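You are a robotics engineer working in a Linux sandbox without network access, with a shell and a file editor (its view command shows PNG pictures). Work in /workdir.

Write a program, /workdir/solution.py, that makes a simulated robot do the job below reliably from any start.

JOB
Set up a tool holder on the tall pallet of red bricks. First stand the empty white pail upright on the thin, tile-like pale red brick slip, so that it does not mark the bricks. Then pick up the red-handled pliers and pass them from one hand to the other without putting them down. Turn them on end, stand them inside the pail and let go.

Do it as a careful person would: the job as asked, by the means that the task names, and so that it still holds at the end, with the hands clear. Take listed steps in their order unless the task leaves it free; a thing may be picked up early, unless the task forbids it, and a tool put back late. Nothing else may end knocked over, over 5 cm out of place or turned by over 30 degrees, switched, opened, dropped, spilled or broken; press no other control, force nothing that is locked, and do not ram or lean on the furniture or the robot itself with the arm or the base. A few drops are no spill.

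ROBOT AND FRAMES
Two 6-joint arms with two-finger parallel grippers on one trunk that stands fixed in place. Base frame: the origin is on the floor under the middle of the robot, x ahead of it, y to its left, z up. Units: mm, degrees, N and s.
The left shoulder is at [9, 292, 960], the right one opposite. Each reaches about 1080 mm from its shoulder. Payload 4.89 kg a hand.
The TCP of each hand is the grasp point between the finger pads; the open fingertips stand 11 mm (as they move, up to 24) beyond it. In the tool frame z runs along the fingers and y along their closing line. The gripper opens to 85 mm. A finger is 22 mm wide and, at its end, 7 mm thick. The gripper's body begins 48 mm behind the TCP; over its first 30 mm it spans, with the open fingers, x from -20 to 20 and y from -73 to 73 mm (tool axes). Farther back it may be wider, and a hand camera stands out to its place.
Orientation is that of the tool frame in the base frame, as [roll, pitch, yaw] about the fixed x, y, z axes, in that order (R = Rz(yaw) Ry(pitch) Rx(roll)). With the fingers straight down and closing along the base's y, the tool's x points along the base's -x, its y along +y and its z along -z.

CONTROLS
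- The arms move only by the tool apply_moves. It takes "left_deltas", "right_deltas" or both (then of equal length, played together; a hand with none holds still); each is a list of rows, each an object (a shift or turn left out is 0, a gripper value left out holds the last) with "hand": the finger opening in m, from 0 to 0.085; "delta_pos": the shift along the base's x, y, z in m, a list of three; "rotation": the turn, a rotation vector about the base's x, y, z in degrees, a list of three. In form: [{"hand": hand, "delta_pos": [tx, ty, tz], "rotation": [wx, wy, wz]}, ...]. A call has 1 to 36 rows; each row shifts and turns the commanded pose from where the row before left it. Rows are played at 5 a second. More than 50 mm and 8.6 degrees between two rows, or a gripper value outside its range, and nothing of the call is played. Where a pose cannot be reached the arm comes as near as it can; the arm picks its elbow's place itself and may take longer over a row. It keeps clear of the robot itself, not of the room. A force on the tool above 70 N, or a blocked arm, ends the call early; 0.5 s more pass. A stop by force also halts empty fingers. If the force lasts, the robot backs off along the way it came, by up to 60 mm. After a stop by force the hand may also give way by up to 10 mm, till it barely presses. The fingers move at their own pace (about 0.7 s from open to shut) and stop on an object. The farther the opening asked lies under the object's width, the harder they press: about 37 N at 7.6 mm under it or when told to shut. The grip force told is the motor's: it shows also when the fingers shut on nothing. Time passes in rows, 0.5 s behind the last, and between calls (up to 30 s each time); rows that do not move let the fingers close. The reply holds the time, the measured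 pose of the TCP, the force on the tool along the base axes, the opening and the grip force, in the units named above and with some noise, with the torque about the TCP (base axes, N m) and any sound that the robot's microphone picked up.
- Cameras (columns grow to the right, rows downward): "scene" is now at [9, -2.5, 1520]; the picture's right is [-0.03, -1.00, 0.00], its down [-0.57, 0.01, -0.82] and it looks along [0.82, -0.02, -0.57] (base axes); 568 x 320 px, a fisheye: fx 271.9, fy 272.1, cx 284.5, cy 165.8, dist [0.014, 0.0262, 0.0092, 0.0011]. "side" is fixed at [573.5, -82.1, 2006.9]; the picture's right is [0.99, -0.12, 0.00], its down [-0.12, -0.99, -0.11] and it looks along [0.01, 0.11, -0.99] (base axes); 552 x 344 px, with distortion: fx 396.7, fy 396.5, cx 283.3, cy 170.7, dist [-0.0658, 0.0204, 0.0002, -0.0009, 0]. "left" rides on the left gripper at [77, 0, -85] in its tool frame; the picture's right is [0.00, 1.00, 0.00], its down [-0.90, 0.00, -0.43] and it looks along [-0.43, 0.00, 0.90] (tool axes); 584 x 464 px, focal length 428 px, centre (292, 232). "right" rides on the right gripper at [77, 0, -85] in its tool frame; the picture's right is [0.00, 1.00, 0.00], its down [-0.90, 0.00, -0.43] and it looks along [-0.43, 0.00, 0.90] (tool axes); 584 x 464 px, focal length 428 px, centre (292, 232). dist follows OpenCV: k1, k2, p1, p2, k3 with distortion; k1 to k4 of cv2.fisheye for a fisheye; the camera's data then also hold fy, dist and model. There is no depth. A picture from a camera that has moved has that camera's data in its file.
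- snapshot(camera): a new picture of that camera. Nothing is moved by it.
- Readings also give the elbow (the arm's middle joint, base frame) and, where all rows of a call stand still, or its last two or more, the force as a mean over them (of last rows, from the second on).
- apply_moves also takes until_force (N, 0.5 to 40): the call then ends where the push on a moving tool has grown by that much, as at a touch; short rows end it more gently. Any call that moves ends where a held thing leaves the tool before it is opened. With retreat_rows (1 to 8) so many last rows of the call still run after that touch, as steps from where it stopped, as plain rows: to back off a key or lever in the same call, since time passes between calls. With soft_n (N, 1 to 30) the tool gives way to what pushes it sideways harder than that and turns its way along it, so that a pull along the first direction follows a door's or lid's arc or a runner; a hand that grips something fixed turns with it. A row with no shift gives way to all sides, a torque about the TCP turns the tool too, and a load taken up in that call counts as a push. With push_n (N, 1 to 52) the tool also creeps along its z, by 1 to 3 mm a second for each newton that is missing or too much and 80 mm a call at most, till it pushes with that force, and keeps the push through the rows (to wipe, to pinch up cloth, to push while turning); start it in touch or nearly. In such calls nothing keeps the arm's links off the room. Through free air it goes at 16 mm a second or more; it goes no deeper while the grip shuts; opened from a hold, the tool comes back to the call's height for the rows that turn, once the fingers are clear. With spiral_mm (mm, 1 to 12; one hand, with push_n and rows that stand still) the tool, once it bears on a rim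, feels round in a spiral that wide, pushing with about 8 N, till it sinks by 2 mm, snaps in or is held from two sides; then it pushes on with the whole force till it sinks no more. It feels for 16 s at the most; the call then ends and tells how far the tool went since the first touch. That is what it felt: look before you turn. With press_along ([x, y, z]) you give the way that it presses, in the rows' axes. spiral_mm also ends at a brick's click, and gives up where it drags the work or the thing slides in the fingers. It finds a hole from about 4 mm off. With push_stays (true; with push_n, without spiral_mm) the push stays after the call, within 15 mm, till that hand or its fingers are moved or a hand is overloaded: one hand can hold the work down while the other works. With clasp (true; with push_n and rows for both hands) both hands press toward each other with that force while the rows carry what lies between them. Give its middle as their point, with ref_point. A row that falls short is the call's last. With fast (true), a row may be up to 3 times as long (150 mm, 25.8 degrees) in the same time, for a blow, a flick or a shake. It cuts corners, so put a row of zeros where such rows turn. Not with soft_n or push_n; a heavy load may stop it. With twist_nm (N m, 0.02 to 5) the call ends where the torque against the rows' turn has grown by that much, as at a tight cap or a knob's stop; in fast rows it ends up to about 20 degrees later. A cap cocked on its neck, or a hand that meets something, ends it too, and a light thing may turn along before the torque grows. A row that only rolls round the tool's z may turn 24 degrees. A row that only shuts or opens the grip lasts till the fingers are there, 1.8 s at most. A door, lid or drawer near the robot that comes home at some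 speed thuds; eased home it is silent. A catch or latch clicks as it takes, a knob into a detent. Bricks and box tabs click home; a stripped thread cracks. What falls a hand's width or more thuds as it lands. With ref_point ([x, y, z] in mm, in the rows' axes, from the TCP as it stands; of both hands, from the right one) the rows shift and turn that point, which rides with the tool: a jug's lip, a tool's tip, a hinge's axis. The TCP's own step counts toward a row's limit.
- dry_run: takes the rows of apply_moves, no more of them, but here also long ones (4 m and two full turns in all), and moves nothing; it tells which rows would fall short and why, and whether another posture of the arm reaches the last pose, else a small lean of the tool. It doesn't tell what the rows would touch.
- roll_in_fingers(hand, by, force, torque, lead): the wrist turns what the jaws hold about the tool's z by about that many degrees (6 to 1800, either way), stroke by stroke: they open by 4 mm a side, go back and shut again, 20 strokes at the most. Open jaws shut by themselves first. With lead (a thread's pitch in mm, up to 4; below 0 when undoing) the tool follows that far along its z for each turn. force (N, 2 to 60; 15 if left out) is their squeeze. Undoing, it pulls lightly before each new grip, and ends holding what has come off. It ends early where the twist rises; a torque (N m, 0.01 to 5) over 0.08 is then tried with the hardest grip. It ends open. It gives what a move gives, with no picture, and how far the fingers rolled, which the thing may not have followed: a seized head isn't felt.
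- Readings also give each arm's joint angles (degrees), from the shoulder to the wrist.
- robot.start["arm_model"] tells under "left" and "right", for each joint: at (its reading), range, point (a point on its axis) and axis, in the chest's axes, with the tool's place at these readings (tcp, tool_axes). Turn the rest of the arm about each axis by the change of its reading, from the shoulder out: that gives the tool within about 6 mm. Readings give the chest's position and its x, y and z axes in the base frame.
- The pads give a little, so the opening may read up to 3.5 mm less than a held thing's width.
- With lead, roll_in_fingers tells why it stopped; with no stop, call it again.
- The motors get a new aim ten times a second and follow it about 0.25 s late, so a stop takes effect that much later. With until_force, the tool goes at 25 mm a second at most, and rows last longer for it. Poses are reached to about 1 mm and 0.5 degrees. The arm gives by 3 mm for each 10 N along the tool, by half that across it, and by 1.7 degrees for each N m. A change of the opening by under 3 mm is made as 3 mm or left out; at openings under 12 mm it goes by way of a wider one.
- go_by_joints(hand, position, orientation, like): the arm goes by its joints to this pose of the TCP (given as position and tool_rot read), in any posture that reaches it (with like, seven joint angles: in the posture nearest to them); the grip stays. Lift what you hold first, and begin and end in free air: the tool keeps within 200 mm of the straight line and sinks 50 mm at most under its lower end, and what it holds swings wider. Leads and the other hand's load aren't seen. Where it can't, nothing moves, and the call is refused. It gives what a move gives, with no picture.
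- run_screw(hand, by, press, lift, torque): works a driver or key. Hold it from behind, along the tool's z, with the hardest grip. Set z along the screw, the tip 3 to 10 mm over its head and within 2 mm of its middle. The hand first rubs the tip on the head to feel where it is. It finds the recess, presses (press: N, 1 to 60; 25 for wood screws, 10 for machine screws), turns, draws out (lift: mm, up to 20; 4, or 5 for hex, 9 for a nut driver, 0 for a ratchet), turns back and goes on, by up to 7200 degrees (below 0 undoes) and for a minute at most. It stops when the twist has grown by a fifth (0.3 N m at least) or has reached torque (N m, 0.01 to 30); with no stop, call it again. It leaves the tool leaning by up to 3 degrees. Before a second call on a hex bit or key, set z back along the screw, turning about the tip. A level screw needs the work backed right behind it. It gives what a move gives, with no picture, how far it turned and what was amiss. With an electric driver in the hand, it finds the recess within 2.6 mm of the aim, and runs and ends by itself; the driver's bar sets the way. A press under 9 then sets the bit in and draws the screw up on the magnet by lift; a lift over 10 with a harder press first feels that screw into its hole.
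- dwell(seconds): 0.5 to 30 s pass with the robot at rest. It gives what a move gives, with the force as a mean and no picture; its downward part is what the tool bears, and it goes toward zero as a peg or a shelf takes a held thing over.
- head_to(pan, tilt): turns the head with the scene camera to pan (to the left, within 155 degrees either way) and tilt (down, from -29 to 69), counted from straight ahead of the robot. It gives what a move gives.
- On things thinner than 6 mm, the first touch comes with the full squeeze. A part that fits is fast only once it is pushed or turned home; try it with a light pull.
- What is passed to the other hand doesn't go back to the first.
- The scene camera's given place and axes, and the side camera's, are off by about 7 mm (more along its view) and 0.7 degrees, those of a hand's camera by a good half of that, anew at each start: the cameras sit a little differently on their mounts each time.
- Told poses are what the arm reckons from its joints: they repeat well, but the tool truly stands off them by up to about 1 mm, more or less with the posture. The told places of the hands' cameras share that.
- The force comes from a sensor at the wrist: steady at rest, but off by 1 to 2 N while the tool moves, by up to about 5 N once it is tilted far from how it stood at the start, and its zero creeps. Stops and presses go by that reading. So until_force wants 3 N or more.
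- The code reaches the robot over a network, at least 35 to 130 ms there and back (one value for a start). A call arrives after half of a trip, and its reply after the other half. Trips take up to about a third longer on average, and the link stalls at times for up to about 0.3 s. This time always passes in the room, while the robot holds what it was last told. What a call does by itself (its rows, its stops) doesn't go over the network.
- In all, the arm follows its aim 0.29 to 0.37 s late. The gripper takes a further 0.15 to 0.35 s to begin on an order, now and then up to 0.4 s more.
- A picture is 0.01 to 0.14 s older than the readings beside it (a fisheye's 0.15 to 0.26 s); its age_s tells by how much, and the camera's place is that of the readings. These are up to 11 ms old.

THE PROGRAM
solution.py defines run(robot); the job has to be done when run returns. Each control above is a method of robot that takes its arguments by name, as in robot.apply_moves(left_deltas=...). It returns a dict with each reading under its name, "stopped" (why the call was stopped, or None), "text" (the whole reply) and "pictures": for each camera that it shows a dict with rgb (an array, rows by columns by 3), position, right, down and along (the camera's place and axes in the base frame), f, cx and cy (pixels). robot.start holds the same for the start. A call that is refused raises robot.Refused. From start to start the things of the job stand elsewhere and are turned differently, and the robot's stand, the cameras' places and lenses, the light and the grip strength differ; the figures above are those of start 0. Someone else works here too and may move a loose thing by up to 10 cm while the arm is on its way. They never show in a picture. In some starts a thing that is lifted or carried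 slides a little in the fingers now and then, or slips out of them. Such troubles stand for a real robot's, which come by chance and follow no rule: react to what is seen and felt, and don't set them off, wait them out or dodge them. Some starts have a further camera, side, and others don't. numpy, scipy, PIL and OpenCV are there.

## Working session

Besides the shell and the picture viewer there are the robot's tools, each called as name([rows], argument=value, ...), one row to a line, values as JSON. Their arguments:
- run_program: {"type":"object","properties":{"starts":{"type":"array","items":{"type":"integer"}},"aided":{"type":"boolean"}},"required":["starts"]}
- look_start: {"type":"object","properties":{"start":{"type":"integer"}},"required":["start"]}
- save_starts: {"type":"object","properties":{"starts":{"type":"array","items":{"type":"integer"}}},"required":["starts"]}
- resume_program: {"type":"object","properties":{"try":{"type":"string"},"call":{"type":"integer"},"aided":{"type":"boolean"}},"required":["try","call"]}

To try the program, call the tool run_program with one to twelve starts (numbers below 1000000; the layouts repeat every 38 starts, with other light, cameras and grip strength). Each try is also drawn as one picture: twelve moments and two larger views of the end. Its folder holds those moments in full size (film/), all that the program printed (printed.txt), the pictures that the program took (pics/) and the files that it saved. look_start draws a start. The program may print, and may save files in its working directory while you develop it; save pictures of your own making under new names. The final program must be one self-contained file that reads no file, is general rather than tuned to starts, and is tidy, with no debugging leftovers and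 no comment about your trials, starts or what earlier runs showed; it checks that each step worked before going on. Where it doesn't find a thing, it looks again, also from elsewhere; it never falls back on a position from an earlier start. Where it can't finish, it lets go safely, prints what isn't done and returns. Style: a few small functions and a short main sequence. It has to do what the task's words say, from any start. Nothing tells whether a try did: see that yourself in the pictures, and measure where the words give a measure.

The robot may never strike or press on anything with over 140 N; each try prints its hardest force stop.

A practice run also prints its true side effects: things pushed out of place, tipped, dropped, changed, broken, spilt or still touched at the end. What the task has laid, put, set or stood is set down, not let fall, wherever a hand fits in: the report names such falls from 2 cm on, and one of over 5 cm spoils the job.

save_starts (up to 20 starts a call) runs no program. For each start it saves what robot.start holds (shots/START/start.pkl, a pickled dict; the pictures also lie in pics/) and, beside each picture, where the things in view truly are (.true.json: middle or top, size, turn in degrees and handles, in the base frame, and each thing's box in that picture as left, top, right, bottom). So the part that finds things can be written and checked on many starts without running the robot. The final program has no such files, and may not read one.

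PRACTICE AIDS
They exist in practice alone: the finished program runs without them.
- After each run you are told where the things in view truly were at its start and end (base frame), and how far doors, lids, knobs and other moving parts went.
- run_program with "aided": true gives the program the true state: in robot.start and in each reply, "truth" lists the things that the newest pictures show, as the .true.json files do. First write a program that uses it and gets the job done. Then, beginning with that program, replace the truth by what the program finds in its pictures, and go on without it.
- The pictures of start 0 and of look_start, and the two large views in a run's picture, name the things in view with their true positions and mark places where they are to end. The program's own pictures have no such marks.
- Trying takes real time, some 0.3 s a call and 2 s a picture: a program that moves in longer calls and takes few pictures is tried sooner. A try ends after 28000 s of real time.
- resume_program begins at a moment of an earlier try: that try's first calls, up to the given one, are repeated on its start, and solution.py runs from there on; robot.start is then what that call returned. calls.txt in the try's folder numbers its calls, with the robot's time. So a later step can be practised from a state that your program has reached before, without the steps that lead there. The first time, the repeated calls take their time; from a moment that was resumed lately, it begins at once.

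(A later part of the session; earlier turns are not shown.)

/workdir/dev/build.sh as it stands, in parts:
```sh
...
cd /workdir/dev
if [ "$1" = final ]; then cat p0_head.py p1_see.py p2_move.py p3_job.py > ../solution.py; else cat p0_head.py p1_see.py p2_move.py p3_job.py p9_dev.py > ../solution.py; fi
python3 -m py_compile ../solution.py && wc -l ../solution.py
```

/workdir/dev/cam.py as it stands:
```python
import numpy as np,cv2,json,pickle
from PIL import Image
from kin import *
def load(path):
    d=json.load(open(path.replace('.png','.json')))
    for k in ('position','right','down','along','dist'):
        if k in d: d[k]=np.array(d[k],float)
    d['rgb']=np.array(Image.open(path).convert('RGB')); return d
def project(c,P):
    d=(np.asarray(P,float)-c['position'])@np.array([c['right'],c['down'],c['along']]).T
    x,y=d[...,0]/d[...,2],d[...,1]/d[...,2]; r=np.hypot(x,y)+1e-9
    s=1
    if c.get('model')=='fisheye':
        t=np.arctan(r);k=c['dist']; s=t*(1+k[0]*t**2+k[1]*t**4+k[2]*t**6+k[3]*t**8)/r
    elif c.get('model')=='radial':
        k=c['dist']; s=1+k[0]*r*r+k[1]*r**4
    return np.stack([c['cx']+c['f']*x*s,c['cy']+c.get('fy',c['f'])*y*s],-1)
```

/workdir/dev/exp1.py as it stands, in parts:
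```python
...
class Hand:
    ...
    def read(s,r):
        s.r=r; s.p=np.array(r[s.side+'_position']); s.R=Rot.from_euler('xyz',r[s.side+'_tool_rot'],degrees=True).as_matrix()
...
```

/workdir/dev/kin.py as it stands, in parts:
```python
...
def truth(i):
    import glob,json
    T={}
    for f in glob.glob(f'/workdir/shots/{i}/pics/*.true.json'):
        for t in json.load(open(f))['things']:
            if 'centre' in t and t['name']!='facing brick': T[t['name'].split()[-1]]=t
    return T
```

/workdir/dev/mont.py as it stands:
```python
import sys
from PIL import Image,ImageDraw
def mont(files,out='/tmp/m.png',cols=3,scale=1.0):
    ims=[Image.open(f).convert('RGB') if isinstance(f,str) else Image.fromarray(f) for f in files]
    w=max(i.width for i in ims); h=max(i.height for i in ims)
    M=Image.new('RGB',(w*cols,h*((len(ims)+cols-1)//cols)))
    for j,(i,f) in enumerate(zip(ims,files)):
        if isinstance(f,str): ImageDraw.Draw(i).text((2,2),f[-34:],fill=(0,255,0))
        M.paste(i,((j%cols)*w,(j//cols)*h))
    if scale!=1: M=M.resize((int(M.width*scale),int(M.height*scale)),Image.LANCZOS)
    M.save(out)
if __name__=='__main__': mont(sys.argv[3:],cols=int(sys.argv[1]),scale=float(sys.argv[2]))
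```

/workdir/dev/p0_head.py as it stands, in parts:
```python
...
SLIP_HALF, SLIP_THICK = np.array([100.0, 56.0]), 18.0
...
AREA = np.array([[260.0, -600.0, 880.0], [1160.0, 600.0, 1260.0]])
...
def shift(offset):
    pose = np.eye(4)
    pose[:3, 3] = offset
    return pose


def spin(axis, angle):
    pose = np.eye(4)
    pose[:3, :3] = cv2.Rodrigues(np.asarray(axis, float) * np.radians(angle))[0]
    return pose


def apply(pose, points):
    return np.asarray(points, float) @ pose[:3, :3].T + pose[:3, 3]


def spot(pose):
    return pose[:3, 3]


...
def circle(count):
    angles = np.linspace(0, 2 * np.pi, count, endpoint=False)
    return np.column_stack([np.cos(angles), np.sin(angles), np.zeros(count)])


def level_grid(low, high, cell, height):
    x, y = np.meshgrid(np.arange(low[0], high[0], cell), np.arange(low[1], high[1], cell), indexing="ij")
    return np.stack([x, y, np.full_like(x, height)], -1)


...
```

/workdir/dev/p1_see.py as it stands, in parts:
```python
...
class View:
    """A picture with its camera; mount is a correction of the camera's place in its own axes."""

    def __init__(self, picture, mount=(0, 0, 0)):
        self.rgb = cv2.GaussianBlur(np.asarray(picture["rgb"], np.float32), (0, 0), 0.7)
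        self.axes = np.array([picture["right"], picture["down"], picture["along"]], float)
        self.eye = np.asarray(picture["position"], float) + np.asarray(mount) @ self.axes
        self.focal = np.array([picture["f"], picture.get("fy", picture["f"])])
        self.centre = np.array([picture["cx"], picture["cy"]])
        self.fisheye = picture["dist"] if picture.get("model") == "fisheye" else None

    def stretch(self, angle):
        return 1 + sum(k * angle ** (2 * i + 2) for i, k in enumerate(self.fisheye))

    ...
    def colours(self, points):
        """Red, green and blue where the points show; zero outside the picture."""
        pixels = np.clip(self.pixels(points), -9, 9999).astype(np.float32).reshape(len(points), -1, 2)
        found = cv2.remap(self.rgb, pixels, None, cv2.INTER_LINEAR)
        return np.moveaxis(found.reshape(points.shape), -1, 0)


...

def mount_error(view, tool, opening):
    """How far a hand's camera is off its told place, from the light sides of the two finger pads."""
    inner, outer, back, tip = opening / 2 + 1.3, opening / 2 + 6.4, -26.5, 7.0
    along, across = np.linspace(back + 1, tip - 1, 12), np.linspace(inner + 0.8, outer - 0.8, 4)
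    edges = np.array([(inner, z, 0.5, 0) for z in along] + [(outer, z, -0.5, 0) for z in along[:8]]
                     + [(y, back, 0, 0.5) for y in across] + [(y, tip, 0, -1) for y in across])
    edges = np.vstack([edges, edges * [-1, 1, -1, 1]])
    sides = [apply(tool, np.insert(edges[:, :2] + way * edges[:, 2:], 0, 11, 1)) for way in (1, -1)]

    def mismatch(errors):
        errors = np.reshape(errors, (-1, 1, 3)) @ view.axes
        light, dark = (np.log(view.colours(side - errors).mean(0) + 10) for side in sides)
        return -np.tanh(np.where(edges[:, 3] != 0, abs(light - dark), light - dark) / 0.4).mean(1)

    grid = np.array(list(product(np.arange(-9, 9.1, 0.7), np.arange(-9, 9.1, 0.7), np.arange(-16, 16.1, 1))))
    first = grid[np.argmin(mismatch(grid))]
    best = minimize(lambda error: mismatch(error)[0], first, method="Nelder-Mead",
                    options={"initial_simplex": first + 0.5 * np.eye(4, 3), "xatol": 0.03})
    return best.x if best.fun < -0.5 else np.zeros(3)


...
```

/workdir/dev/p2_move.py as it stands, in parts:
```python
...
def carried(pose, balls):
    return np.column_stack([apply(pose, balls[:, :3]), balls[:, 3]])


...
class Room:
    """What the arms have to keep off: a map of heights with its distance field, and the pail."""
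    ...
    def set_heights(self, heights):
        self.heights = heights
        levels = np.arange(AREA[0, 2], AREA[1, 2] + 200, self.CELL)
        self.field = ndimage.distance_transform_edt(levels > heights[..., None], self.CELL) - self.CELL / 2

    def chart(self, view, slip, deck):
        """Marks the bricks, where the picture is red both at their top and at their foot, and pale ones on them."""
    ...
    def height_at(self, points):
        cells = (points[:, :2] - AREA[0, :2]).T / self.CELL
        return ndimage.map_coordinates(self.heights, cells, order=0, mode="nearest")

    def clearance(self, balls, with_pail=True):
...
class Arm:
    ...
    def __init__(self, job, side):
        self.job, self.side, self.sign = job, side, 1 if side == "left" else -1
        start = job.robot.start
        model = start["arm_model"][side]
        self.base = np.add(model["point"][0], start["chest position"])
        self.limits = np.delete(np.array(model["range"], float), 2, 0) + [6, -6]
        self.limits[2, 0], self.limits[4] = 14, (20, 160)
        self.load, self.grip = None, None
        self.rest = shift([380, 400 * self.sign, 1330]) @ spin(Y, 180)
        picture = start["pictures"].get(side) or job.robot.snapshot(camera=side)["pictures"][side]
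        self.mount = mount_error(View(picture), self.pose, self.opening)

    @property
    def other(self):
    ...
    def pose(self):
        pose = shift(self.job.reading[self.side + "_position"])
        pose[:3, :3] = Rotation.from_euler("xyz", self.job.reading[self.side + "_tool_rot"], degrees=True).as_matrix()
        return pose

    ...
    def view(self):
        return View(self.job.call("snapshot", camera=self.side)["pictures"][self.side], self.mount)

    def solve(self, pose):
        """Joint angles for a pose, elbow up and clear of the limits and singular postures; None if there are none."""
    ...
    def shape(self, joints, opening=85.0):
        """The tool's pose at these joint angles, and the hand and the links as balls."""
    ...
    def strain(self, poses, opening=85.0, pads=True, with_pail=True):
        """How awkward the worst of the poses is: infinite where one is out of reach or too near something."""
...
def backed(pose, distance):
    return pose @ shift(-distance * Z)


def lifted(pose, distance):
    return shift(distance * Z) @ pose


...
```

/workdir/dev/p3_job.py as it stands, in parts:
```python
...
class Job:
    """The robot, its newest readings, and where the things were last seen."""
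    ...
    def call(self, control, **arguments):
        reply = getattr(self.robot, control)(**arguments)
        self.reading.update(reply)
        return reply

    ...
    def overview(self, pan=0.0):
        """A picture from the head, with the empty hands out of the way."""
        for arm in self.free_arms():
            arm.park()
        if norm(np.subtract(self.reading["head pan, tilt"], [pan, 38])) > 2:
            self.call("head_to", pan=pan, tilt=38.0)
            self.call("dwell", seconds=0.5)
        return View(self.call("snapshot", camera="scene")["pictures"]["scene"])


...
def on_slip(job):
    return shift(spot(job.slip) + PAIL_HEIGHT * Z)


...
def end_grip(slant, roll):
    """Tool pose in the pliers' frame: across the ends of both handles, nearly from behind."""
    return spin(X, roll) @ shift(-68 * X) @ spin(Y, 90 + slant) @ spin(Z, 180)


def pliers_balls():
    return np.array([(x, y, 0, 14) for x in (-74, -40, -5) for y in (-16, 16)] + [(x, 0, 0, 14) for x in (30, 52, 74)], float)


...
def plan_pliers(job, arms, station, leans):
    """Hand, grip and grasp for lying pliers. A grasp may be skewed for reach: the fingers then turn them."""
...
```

View /tmp/m.png

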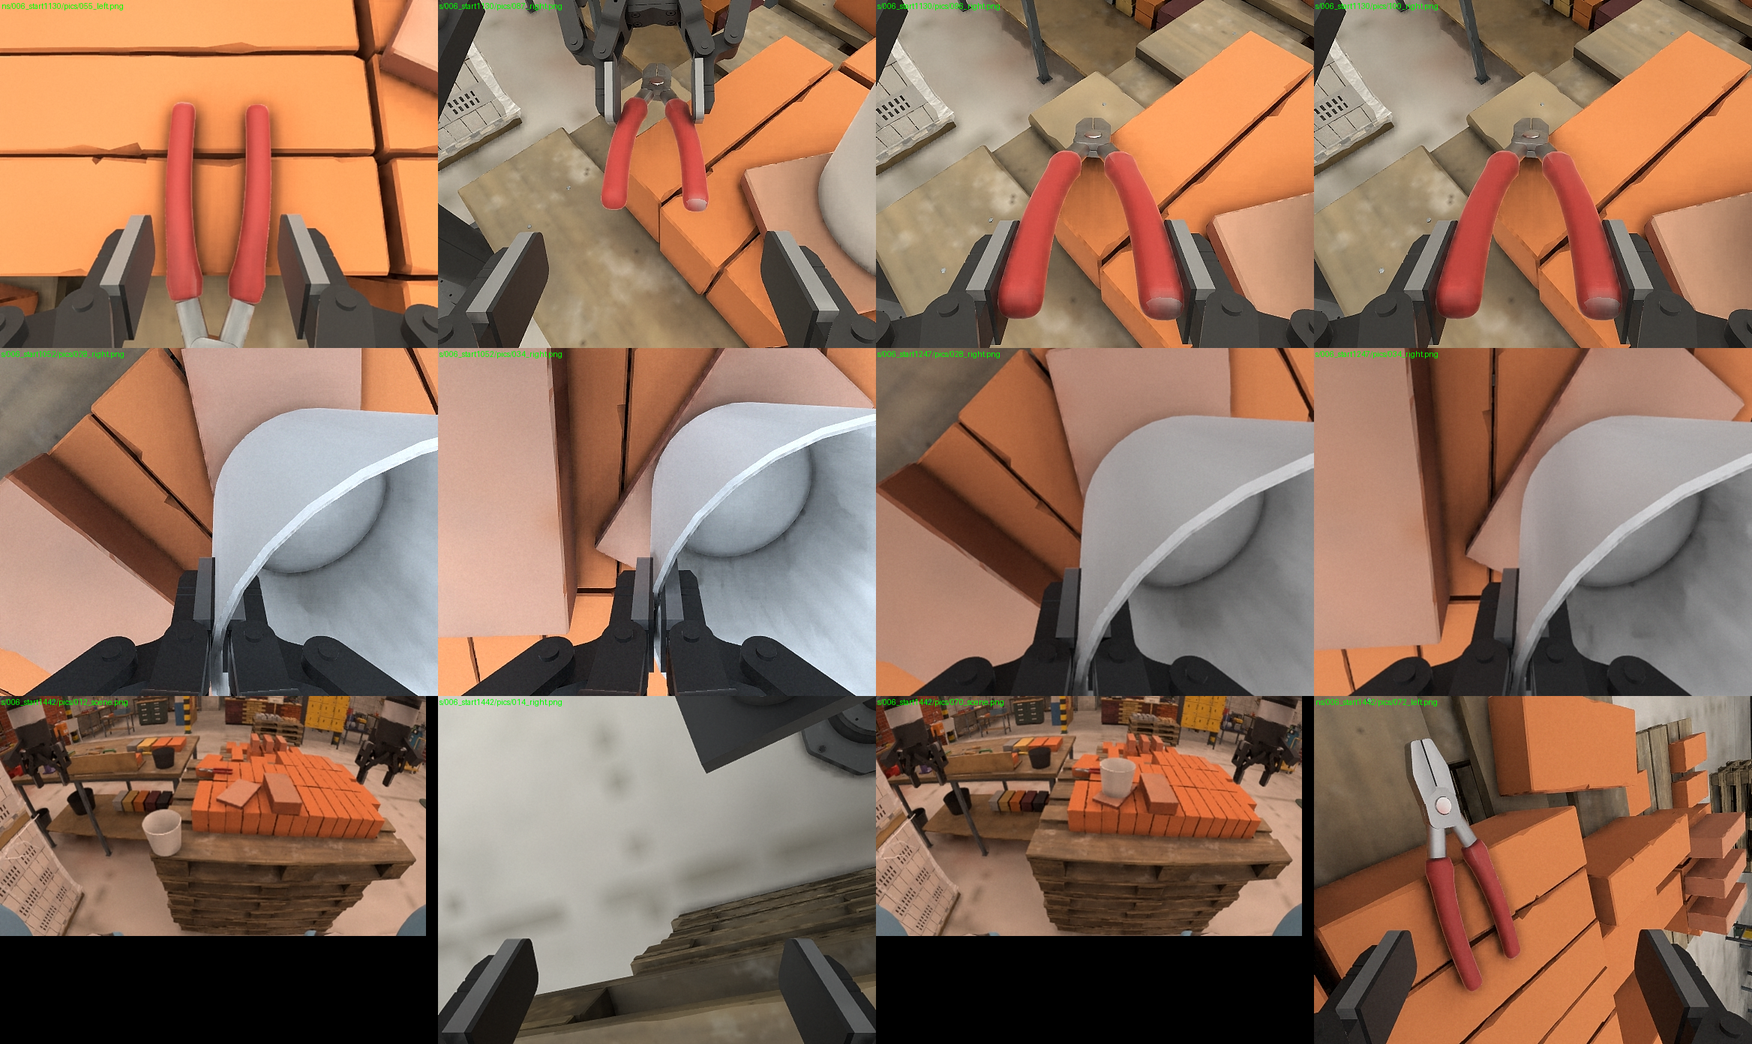

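```bash
cd /workdir/dev; cat > wb.py <<'EOF'
import pickle,glob,json
exec(open('p0_head.py').read()+open('p1_see.py').read())
from kin import truth
from cam import load
np.set_printoptions(precision=2,suppress=True,linewidth=200)
def tool(s,side):
    T=shift(s[side+'_position']); T[:3,:3]=Rotation.from_euler('xyz',s[side+'_tool_rot'],degrees=True).as_matrix(); return T
def chroma(c): c=np.median(c.reshape(3,-1),1); return np.array([np.log(c[0]/c[1]),np.log(c[2]/c[1]),c[1]/100])
R=[]
for i in range(38):
    s=pickle.load(open(f'../shots/{i}/start.pkl','rb')); T=truth(i)
    v=View(s['pictures']['scene']); p=T['pail']['centre']
    pail=chroma(v.colours(p+circle(12)*25+20*Z))
    low=v.rgb[200:].reshape(-1,3); low=low[(low.min(1)>np.percentile(low.min(1),70))&(low.max(1)<250)]
    floor=chroma(low.T)
    v=View(s['pictures']['left']); v=View(s['pictures']['left'],mount_error(v,tool(s,'left'),85.1))
    hp=chroma(v.colours(p+circle(12)*25-40*Z))
    pads=chroma(v.colours(apply(tool(s,'left'),[(11,y*46.3,z) for y in (1,-1) for z in np.linspace(-22,2,8)])))
    body=chroma(v.rgb[420:,np.r_[20:90,-90:-20]].reshape(-1,3).T)
    R.append(np.r_[pail,floor,hp,pads,body]); print(i,pail,floor,'|',hp,pads,body)
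R=np.array(R); print(R.mean(0),R.std(0)); print((R[:,:2]-R[:,3:5]).mean(0),(R[:,:2]-R[:,3:5]).std(0))
EOF
python3 wb.py
```

```text
0 [-0.04  0.04  1.02] [-0.01  0.02  1.35] | [-0.04 -0.    1.42] [-0.07  0.04  0.9 ] [-0.04  0.01  0.39]
1 [ 0.07 -0.1   1.94] [ 0.07 -0.11  1.99] | [ 0.04 -0.1   1.81] [ 0.01 -0.09  1.25] [ 0.06 -0.13  0.5 ]
2 [ 0.02 -0.06  1.38] [ 0.06 -0.13  1.47] | [ 0.02 -0.05  1.87] [ 0.02 -0.03  1.12] [ 0.03 -0.04  0.51]
3 [-0.    0.02  0.98] [ 0.03 -0.01  1.24] | [-0.03  0.    1.6 ] [-0.05  0.04  1.06] [ 0.04 -0.04  0.43]
4 [-0.01 -0.02  1.3 ] [ 0.02 -0.03  1.67] | [ 0.01 -0.02  1.42] [0.   0.02 0.92] [ 0.02 -0.01  0.38]
5 [ 0.03 -0.01  1.07] [ 0.06 -0.03  1.37] | [-0.02  0.01  1.66] [-0.04  0.05  1.01] [-0.02  0.03  0.45]
6 [ 0.07 -0.08  1.  ] [ 0.08 -0.08  1.52] | [ 0.01 -0.03  1.49] [ 0.02 -0.02  0.98] [ 0.03 -0.03  0.43]
7 [-0.07  0.03  1.63] [-0.05  0.03  1.9 ] | [-0.05  0.01  1.69] [-0.08  0.03  1.08] [-0.04  0.03  0.42]
8 [-0.01 -0.05  1.22] [ 0.05 -0.06  1.48] | [ 0.05 -0.07  1.76] [ 0.01 -0.03  1.04] [ 0.09 -0.1   0.46]
9 [ 0.1  -0.14  1.05] [ 0.11 -0.16  1.32] | [ 0.05 -0.11  1.56] [ 0.03 -0.11  1.04] [ 0.17 -0.21  0.34]
10 [ 0.01 -0.03  1.12] [ 0.03 -0.03  1.68] | [ 0.01 -0.    1.65] [-0.    0.08  0.95] [ 0.08 -0.    0.4 ]
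11 [-0.01 -0.01  1.41] [ 0.02 -0.02  1.47] | [0.02 0.   1.36] [-0.01  0.05  0.83] [ 0.08 -0.03  0.28]
12 [-0.02 -0.01  1.3 ] [-0.   -0.01  1.71] | [ 0.06 -0.07  1.42] [ 0.06 -0.04  0.85] [ 0.13 -0.12  0.31]
13 [ 0.06 -0.12  1.78] [ 0.07 -0.13  1.94] | [ 0.05 -0.13  1.66] [ 0.05 -0.11  0.97] [ 0.08 -0.15  0.43]
14 [-0.   -0.04  1.07] [ 0.06 -0.05  1.26] | [-0.02 -0.03  1.52] [-0.03  0.    0.86] [-0.03 -0.01  0.36]
15 [-0.05 -0.03  1.71] [-0.03 -0.04  1.9 ] | [ 0.04 -0.07  1.82] [ 0.03 -0.05  1.21] [ 0.06 -0.06  0.48]
16 [ 0.03 -0.02  1.37] [ 0.04 -0.04  1.45] | [ 0.01 -0.04  1.4 ] [-0.01  0.03  0.86] [ 0.09 -0.1   0.36]
17 [ 0.07 -0.09  1.29] [ 0.09 -0.11  1.44] | [ 0.04 -0.07  2.31] [ 0.04 -0.06  1.38] [ 0.05 -0.07  0.66]
18 [-0.04 -0.01  1.26] [-0.02 -0.02  1.65] | [ 0.   -0.03  1.46] [ 0.01 -0.    0.91] [ 0.03 -0.02  0.35]
19 [ 0.14 -0.13  1.11] [ 0.14 -0.12  1.43] | [ 0.07 -0.07  1.59] [ 0.07 -0.06  1.01] [ 0.2  -0.14  0.42]
20 [-0.08  0.03  1.11] [-0.02 -0.    1.47] | [-0.05  0.03  1.67] [-0.05  0.06  1.  ] [-0.02  0.01  0.45]
21 [-0.04 -0.    1.41] [-0.02 -0.01  1.84] | [-0.01  0.01  1.42] [-0.04  0.05  0.93] [ 0.12 -0.    0.37]
22 [-0.01  0.01  1.44] [ 0.01 -0.    1.83] | [-0.03  0.04  2.28] [-0.05  0.06  1.39] [0.   0.04 0.56]
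23 [-0.04 -0.01  1.27] [-0.01 -0.02  1.67] | [-0.01 -0.04  1.48] [-0.02 -0.01  0.86] [-0.   -0.02  0.36]
24 [ 0.05 -0.07  1.33] [ 0.05 -0.06  2.08] | [-0.03 -0.04  2.16] [-0.02 -0.02  1.27] [-0.   -0.04  0.56]
25 [ 0.01 -0.05  1.69] [ 0.02 -0.06  1.84] | [ 0.07 -0.11  1.56] [ 0.07 -0.08  0.94] [ 0.17 -0.15  0.35]
26 [ 0.02 -0.04  1.46] [ 0.04 -0.04  1.74] | [-0.01 -0.03  1.4 ] [-0.   -0.    0.96] [ 0.04 -0.07  0.38]
27 [-0.01 -0.05  1.24] [-0.02 -0.06  1.83] | [-0.08 -0.    1.99] [-0.08  0.01  1.28] [-0.08 -0.02  0.54]
28 [ 0.06 -0.1   1.43] [ 0.05 -0.08  1.73] | [ 0.06 -0.08  1.83] [ 0.04 -0.04  0.99] [ 0.08 -0.1   0.38]
29 [-0.   -0.04  2.08] [ 0.   -0.02  2.44] | [ 0.05 -0.1   1.81] [ 0.07 -0.09  1.14] [ 0.09 -0.11  0.49]
30 [-0.04  0.02  1.37] [-0.02  0.01  1.7 ] | [-0.01 -0.02  1.66] [-0.01  0.01  1.05] [0.   0.   0.46]
31 [-0.01 -0.04  1.16] [ 0.02 -0.04  1.49] | [-0.01 -0.03  1.65] [-0.04 -0.01  1.2 ] [ 0.09 -0.07  0.43]
32 [ 0.   -0.06  1.07] [-0.03 -0.04  1.62] | [ 0.05 -0.06  1.32] [ 0.02 -0.01  0.88] [ 0.09 -0.05  0.35]
33 [-0.05  0.    1.4 ] [-0.04  0.01  1.98] | [ 0.03 -0.03  1.56] [ 0.03 -0.    0.95] [ 0.1  -0.07  0.38]
34 [-0.04 -0.01  0.99] [-0.   -0.02  1.24] | [-0.02  0.    1.51] [-0.05  0.04  1.  ] [-0.01 -0.02  0.42]
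35 [-0.01  0.03  0.82] [0.03 0.01 1.13] | [ 0.04 -0.01  1.39] [0.02 0.01 0.92] [ 0.1  -0.03  0.34]
36 [ 0.02 -0.02  1.68] [ 0.04 -0.02  1.91] | [-0.02 -0.03  1.78] [-0.04  0.03  1.16] [-0.   -0.04  0.46]
37 [ 0.01 -0.01  1.  ] [ 0.03 -0.02  1.38] | [ 0.04 -0.04  1.64] [ 0.03 -0.02  1.13] [ 0.15 -0.11  0.44]
[ 0.   -0.03  1.31  0.02 -0.04  1.64  0.01 -0.04  1.65 -0.   -0.01  1.03  0.05 -0.05  0.42] [0.05 0.04 0.28 0.04 0.05 0.27 0.04 0.04 0.24 0.04 0.05 0.15 0.06 0.06 0.08]
[-0.02  0.01] [0.02 0.02]
```

```bash
cd /workdir/dev; python3 - <<'EOF'
s=open('p1_see.py').read()
s=s.replace('''    """A picture with its camera; mount is a correction of the camera's place in its own axes."""

    def __init__(self, picture, mount=(0, 0, 0)):
        self.rgb = cv2.GaussianBlur(np.asarray(picture["rgb"], np.float32), (0, 0), 0.7)
''','''    """A picture with its camera. grey is how grey looks in it; mount corrects its place, in its own axes."""

    def __init__(self, picture, grey=(1, 1, 1), mount=(0, 0, 0)):
        balance = np.float32(np.clip(np.divide(grey[1], grey), 0.75, 1.35))
        self.rgb = cv2.GaussianBlur(np.asarray(picture["rgb"], np.float32) * balance, (0, 0), 0.7)
''')
s=s.replace('''def mount_error(''','''def floor_grey(view):
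    """The colour of the floor, which is the lighter part of the head's picture near its foot."""
    pixels = view.rgb[-len(view.rgb) * 3 // 8:].reshape(-1, 3)
    return np.median(pixels[pixels.min(1) >= np.percentile(pixels.min(1), 70)], axis=0) + 1


def pad_grey(view, tool, opening):
    """The colour of the light sides of the two finger pads."""
    points = [(11, side * (opening / 2 + 3.8), z) for side in (1, -1) for z in np.linspace(-22, 2, 8)]
    return np.median(view.colours(apply(tool, points)), axis=1) * [1.01, 1, 0.97] + 1


def mount_error(''')
open('p1_see.py','w').write(s)
s=open('p2_move.py').read()
s=s.replace('''        self.mount = mount_error(View(picture), self.pose, self.opening)
''','''        self.mount = mount_error(View(picture), self.pose, self.opening)
        self.grey = pad_grey(View(picture, mount=self.mount), self.pose, self.opening)
''').replace('[self.side], self.mount)','[self.side], self.grey, self.mount)')
open('p2_move.py','w').write(s)
s=open('p3_job.py').read()
s=s.replace('''        return View(self.call("snapshot", camera="scene")["pictures"]["scene"])''','''        picture = self.call("snapshot", camera="scene")["pictures"]["scene"]
        return View(picture, floor_grey(View(picture)))''')
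open('p3_job.py','w').write(s)
EOF
cat > charts.py <<'EOF'
import sys,json,glob
exec(open('p0_head.py').read()+open('p1_see.py').read()+open('p2_move.py').read())
from cam import load
from mont import mont
def first_truth(run):
    T={}
    for l in open(run+'/truth.jsonl'):
        for t in json.loads(l)['truth']:
            if 'centre' in t: T.setdefault(t['name'].split()[-1],t)
    return T
def scene(run,k=0):
    f=sorted(glob.glob(run+'/pics/*_scene.png'))[1+k]; p=load(f); return View(p,floor_grey(View(p)))
if __name__=='__main__':
    ims=[]
    for run in sys.argv[1:]:
        T=first_truth(run); v=scene(run)
        slip=shift(np.add(T['slip']['centre'],[0,0,7]))@spin(Z,T['slip']['yaw'])
        r=Room(); r.chart(v,slip,943)
        g=level_grid(*AREA,2.5,1057); im=np.ascontiguousarray(np.moveaxis(v.colours(g),0,-1).clip(0,255).astype(np.uint8))
        h=r.height_at(g.reshape(-1,3)).reshape(g.shape[:2])
        for lv,c in ((1000,(0,255,0)),(1090,(0,0,255))):
            m=np.uint8(h>lv); im[m!=cv2.erode(m,None)]=c
        ims.append(np.ascontiguousarray(im[::-1,::-1]))
    mont(ims,cols=4)
EOF
python3 charts.py ../runs/005_start{1,2,3,4,9,10} ../runs/006_start{1091,1130,1169,1364,1442,1013}
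```

```text
(no output)
```

View /tmp/m.png

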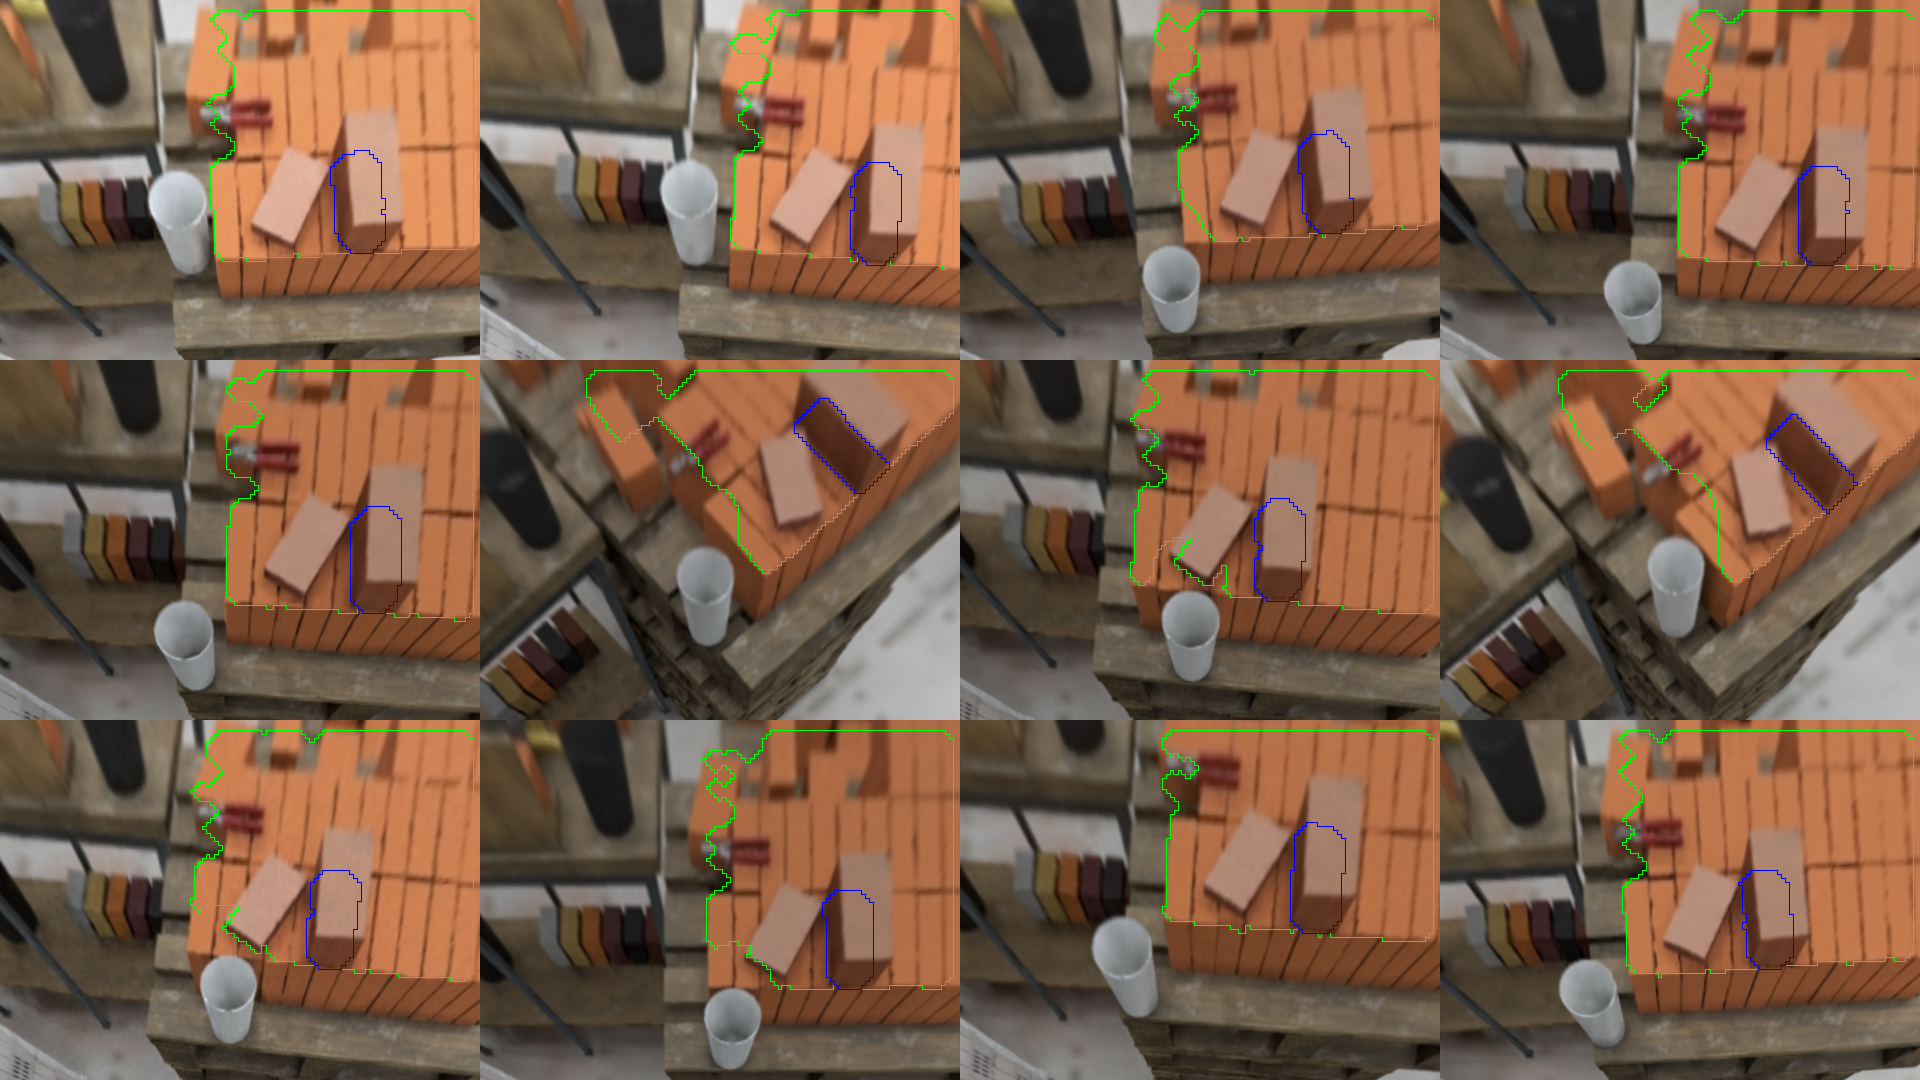

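```bash
cd /workdir/dev; cat > harness.py <<'EOF'
import pickle,sys,time,glob
exec(''.join(open(f'/workdir/dev/{n}.py').read() for n in ('p0_head','p1_see','p2_move','p3_job')))
from kin import truth
np.set_printoptions(precision=1,suppress=True,linewidth=200)
class Fake:
    Refused=KeyError
    def __init__(s,i): s.start=pickle.load(open(f'/workdir/shots/{i}/start.pkl','rb'))
_me=mount_error
mount_error=lambda *a: np.zeros(3)
def set_arm(job,arm,pose,opening):
    j=arm.solve(pose); job.reading[arm.side+'_position']=spot(pose); job.reading[arm.side+'_tool_rot']=Rotation.from_matrix(pose[:3,:3]).as_euler('xyz',degrees=True)
    job.reading[arm.side+'_joint angles']=np.insert(j,2,0); job.reading[arm.side+'_grip_width']=opening
def make(i):
    """job with the true geometry of layout i, pail on slip"""
    job=Job(Fake(i)); T=truth(i)
    job.slip=shift(np.add(T['slip']['centre'],[0,0,9]))@spin(Z,T['slip']['yaw']); job.brick_top=1057.; job.deck=945.
    F=shift(spot(job.slip))@spin(Z,T['pliers']['yaw']-90)
    L=apply(inv(F),job.room.grid); x,y=L[...,0],L[...,1]
    h=np.where(((x>-125)&(y<190)&(x<120))|((x>=120)&(x<360)&(y<125))|((x>=360)&(y<60)),1057.,945.)
    h[np.all(abs(apply(inv(job.slip),job.room.grid)[...,:2])<SLIP_HALF,-1)]=1075
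    h[(abs(x+5)<130)&(abs(y+170)<66)]=1115
    job.room.set_heights(h)
    job.pail0=shift(np.add(T['pail']['centre'],[0,0,60])); job.pail=job.room.pail=on_slip(job)
    job.pliers=shift(T['pliers']['centre'])@spin(Z,T['pliers']['yaw'])@shift(7.6*Y)
    for a in job.arms: set_arm(job,a,a.rest,85.)
    job.F=F
    return job
EOF
cat > t_pass.py <<'EOF'
from harness import *
for i in (0,2,10,27,36):
    job=make(i); giver,grip,grasp=plan_pliers(job,job.arms,-5,(40,50,57,30,15,0)); giver.grip=grip; set_arm(job,giver,lifted(job.pliers@grasp,20) if giver.solve(lifted(job.pliers@grasp,20)) is not None else job.pliers@grasp,50)
    taker=giver.other
    print('layout',i,'pliers',spot(job.pliers),apply(inv(job.F),spot(job.pliers)),'slip',spot(job.slip))
    for slant in (15,30):
      g=end_grip(slant,0); best={}
      for x,y in product(range(60,300,30),range(-60,151,30)):
        for rise,yaw,dip in product((40,60,80,110,140),(75,90,105,120),(-15,0,15,30,45)):
            P=shift(apply(job.F,[x,y,rise-18]))@spin(Z,yaw)@spin(Y,dip)
            give,take=P@grip,P@g
            if giver.solve(give) is None or taker.solve(take) is None: continue
            if taker.strain([take,backed(take,70)])<15 and giver.strain([give,backed(give,60)])<15 and job.room.clearance(carried(P,pliers_balls()))>20:
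                best[x,y]=f'{rise}/{yaw}/{dip}'; break
      print('slant',slant)
      for x in range(270,59,-30): print('%4d'%x,' '.join('%11s'%best.get((x,y),'.') for y in range(150,-61,-30)))
EOF
time python3 t_pass.py
```

```text
layout 0 pliers [ 863.4    5.9 1065. ] [210.4 115.2 -10. ] slip [ 655. -113. 1075.]
slant 15
 270           .           .           .           .           .           .           .           .
 240    40/90/15    40/90/15    40/90/15    60/90/15    60/90/15           .           .           .
 210    40/90/15    40/90/15    40/90/15    60/90/15    60/90/15    60/90/15    60/90/15           .
 180    40/90/15    40/90/15    40/90/15    60/90/15    60/90/15    80/90/15    80/90/15    80/90/15
 150   140/90/15   140/90/15   140/90/15   140/90/15   140/90/15           .           .           .
 120           .           .           .           .           .           .           .           .
  90           .           .           .           .           .           .           .           .
  60           .           .           .           .           .           .           .           .
slant 30
 270           .           .           .           .           .           .           .           .
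 240     40/90/0           .           .           .           .           .           .           .
 210     40/90/0     40/90/0     40/90/0     40/90/0    60/90/15    60/90/15    60/90/15           .
 180     40/90/0     40/90/0     40/90/0     60/90/0    60/90/15    60/90/15    80/90/15    80/90/15
 150   110/90/15   140/90/15   140/90/15   140/90/15     80/90/0           .           .           .
 120   140/90/15           .           .           .           .           .           .           .
  90   140/75/15           .           .           .           .           .           .           .
  60           .           .           .           .           .           .           .           .
layout 2 pliers [ 858.4 -130.3 1065. ] [211.2 115.5 -10. ] slip [ 638. -227. 1075.]
slant 15
 270           .           .           .           .           .           .           .           .
 240           .           .           .           .           .           .           .           .
 210           .           .    40/90/15    60/90/15           .           .           .           .
 180           .           .    60/90/15    60/90/15    60/90/15    60/90/15           .           .
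 150           .           .   140/90/15   110/90/15           .           .           .           .
 120           .           .           .           .           .           .           .           .
  90           .           .           .           .           .           .           .           .
  60           .           .           .           .           .           .           .           .
slant 30
 270           .           .           .           .           .           .           .           .
 240           .           .           .           .           .           .           .           .
 210     40/90/0     40/90/0     40/90/0    60/90/15           .           .           .           .
 180     40/90/0     40/90/0     40/90/0     40/90/0    60/90/15    60/90/15           .           .
 150    140/90/0           .   140/90/15     60/90/0     80/90/0           .           .           .
 120           .           .           .           .           .           .           .           .
  90           .           .           .           .           .           .           .           .
  60           .           .           .           .           .           .           .           .
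layout 10 pliers [ 917.4   43.9 1065. ] [210.1 114.8 -10. ] slip [ 838. -182. 1075.]
slant 15
 270           .           .           .           .           .           .           .           .
 240           .           .           .           .           .           .           .           .
 210           .           .           .           .           .           .           .           .
 180           .           .           .           .           .           .           .           .
 150   140/90/15           .           .           .           .           .           .           .
 120   140/90/15           .           .           .           .           .           .           .
  90   140/90/30           .           .           .           .           .           .           .
  60   140/90/30           .           .           .           .           .           .           .
slant 30
 270           .           .           .           .           .           .           .           .
 240           .           .           .           .           .           .           .           .
 210           .           .           .           .           .           .           .           .
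 180           .           .           .           .           .           .           .           .
 150           .           .           .           .           .           .           .           .
 120           .           .           .           .           .           .           .           .
  90   140/90/15           .           .           .           .           .           .           .
  60           .           .           .           .           .           .           .           .
layout 27 pliers [ 922.4   62.7 1065. ] [211.3 114.5 -10. ] slip [ 702.  -33. 1075.]
slant 15
 270           .           .           .           .           .           .           .           .
 240           .           .           .           .           .           .           .           .
 210           .           .           .           .           .           .           .           .
 180           .           .           .           .           .           .           .           .
 150           .           .           .           .           .           .           .           .
 120           .           .           .           .           .           .           .           .
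  90           .           .           .           .           .           .           .           .
  60           .           .           .           .           .           .           .           .
slant 30
 270           .           .           .           .           .           .           .           .
 240           .           .           .           .           .           .           .           .
 210           .           .           .           .           .           .           .           .
 180     40/90/0     40/90/0     40/90/0     60/90/0           .           .           .           .
 150           .           .           .           .           .           .           .           .
 120           .           .           .           .           .           .           .           .
  90           .           .           .           .           .           .           .           .
  60           .           .           .           .           .           .           .           .
layout 36 pliers [ 954.4  -13.3 1065. ] [210.  117.4 -10. ] slip [ 735. -112. 1075.]
slant 15
 270           .           .           .           .           .           .           .           .
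 240           .           .           .           .           .           .           .           .
 210           .           .           .           .           .           .           .           .
 180           .           .           .           .           .           .           .           .
 150           .           .           .           .           .           .           .           .
 120           .           .           .           .           .           .           .           .
  90           .           .           .           .           .           .           .           .
  60           .           .           .           .           .           .           .           .
slant 30
 270           .           .           .           .           .           .           .           .
 240           .           .           .           .           .           .           .           .
 210           .           .           .           .           .           .           .           .
 180           .           .           .           .           .           .           .           .
 150           .           .           .           .           .           .           .           .
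 120           .           .           .           .           .           .           .           .
  90           .           .           .           .           .           .           .           .
  60           .           .           .           .           .           .           .           .
real	0m20.068s
user	0m19.992s
sys	0m0.236s
```

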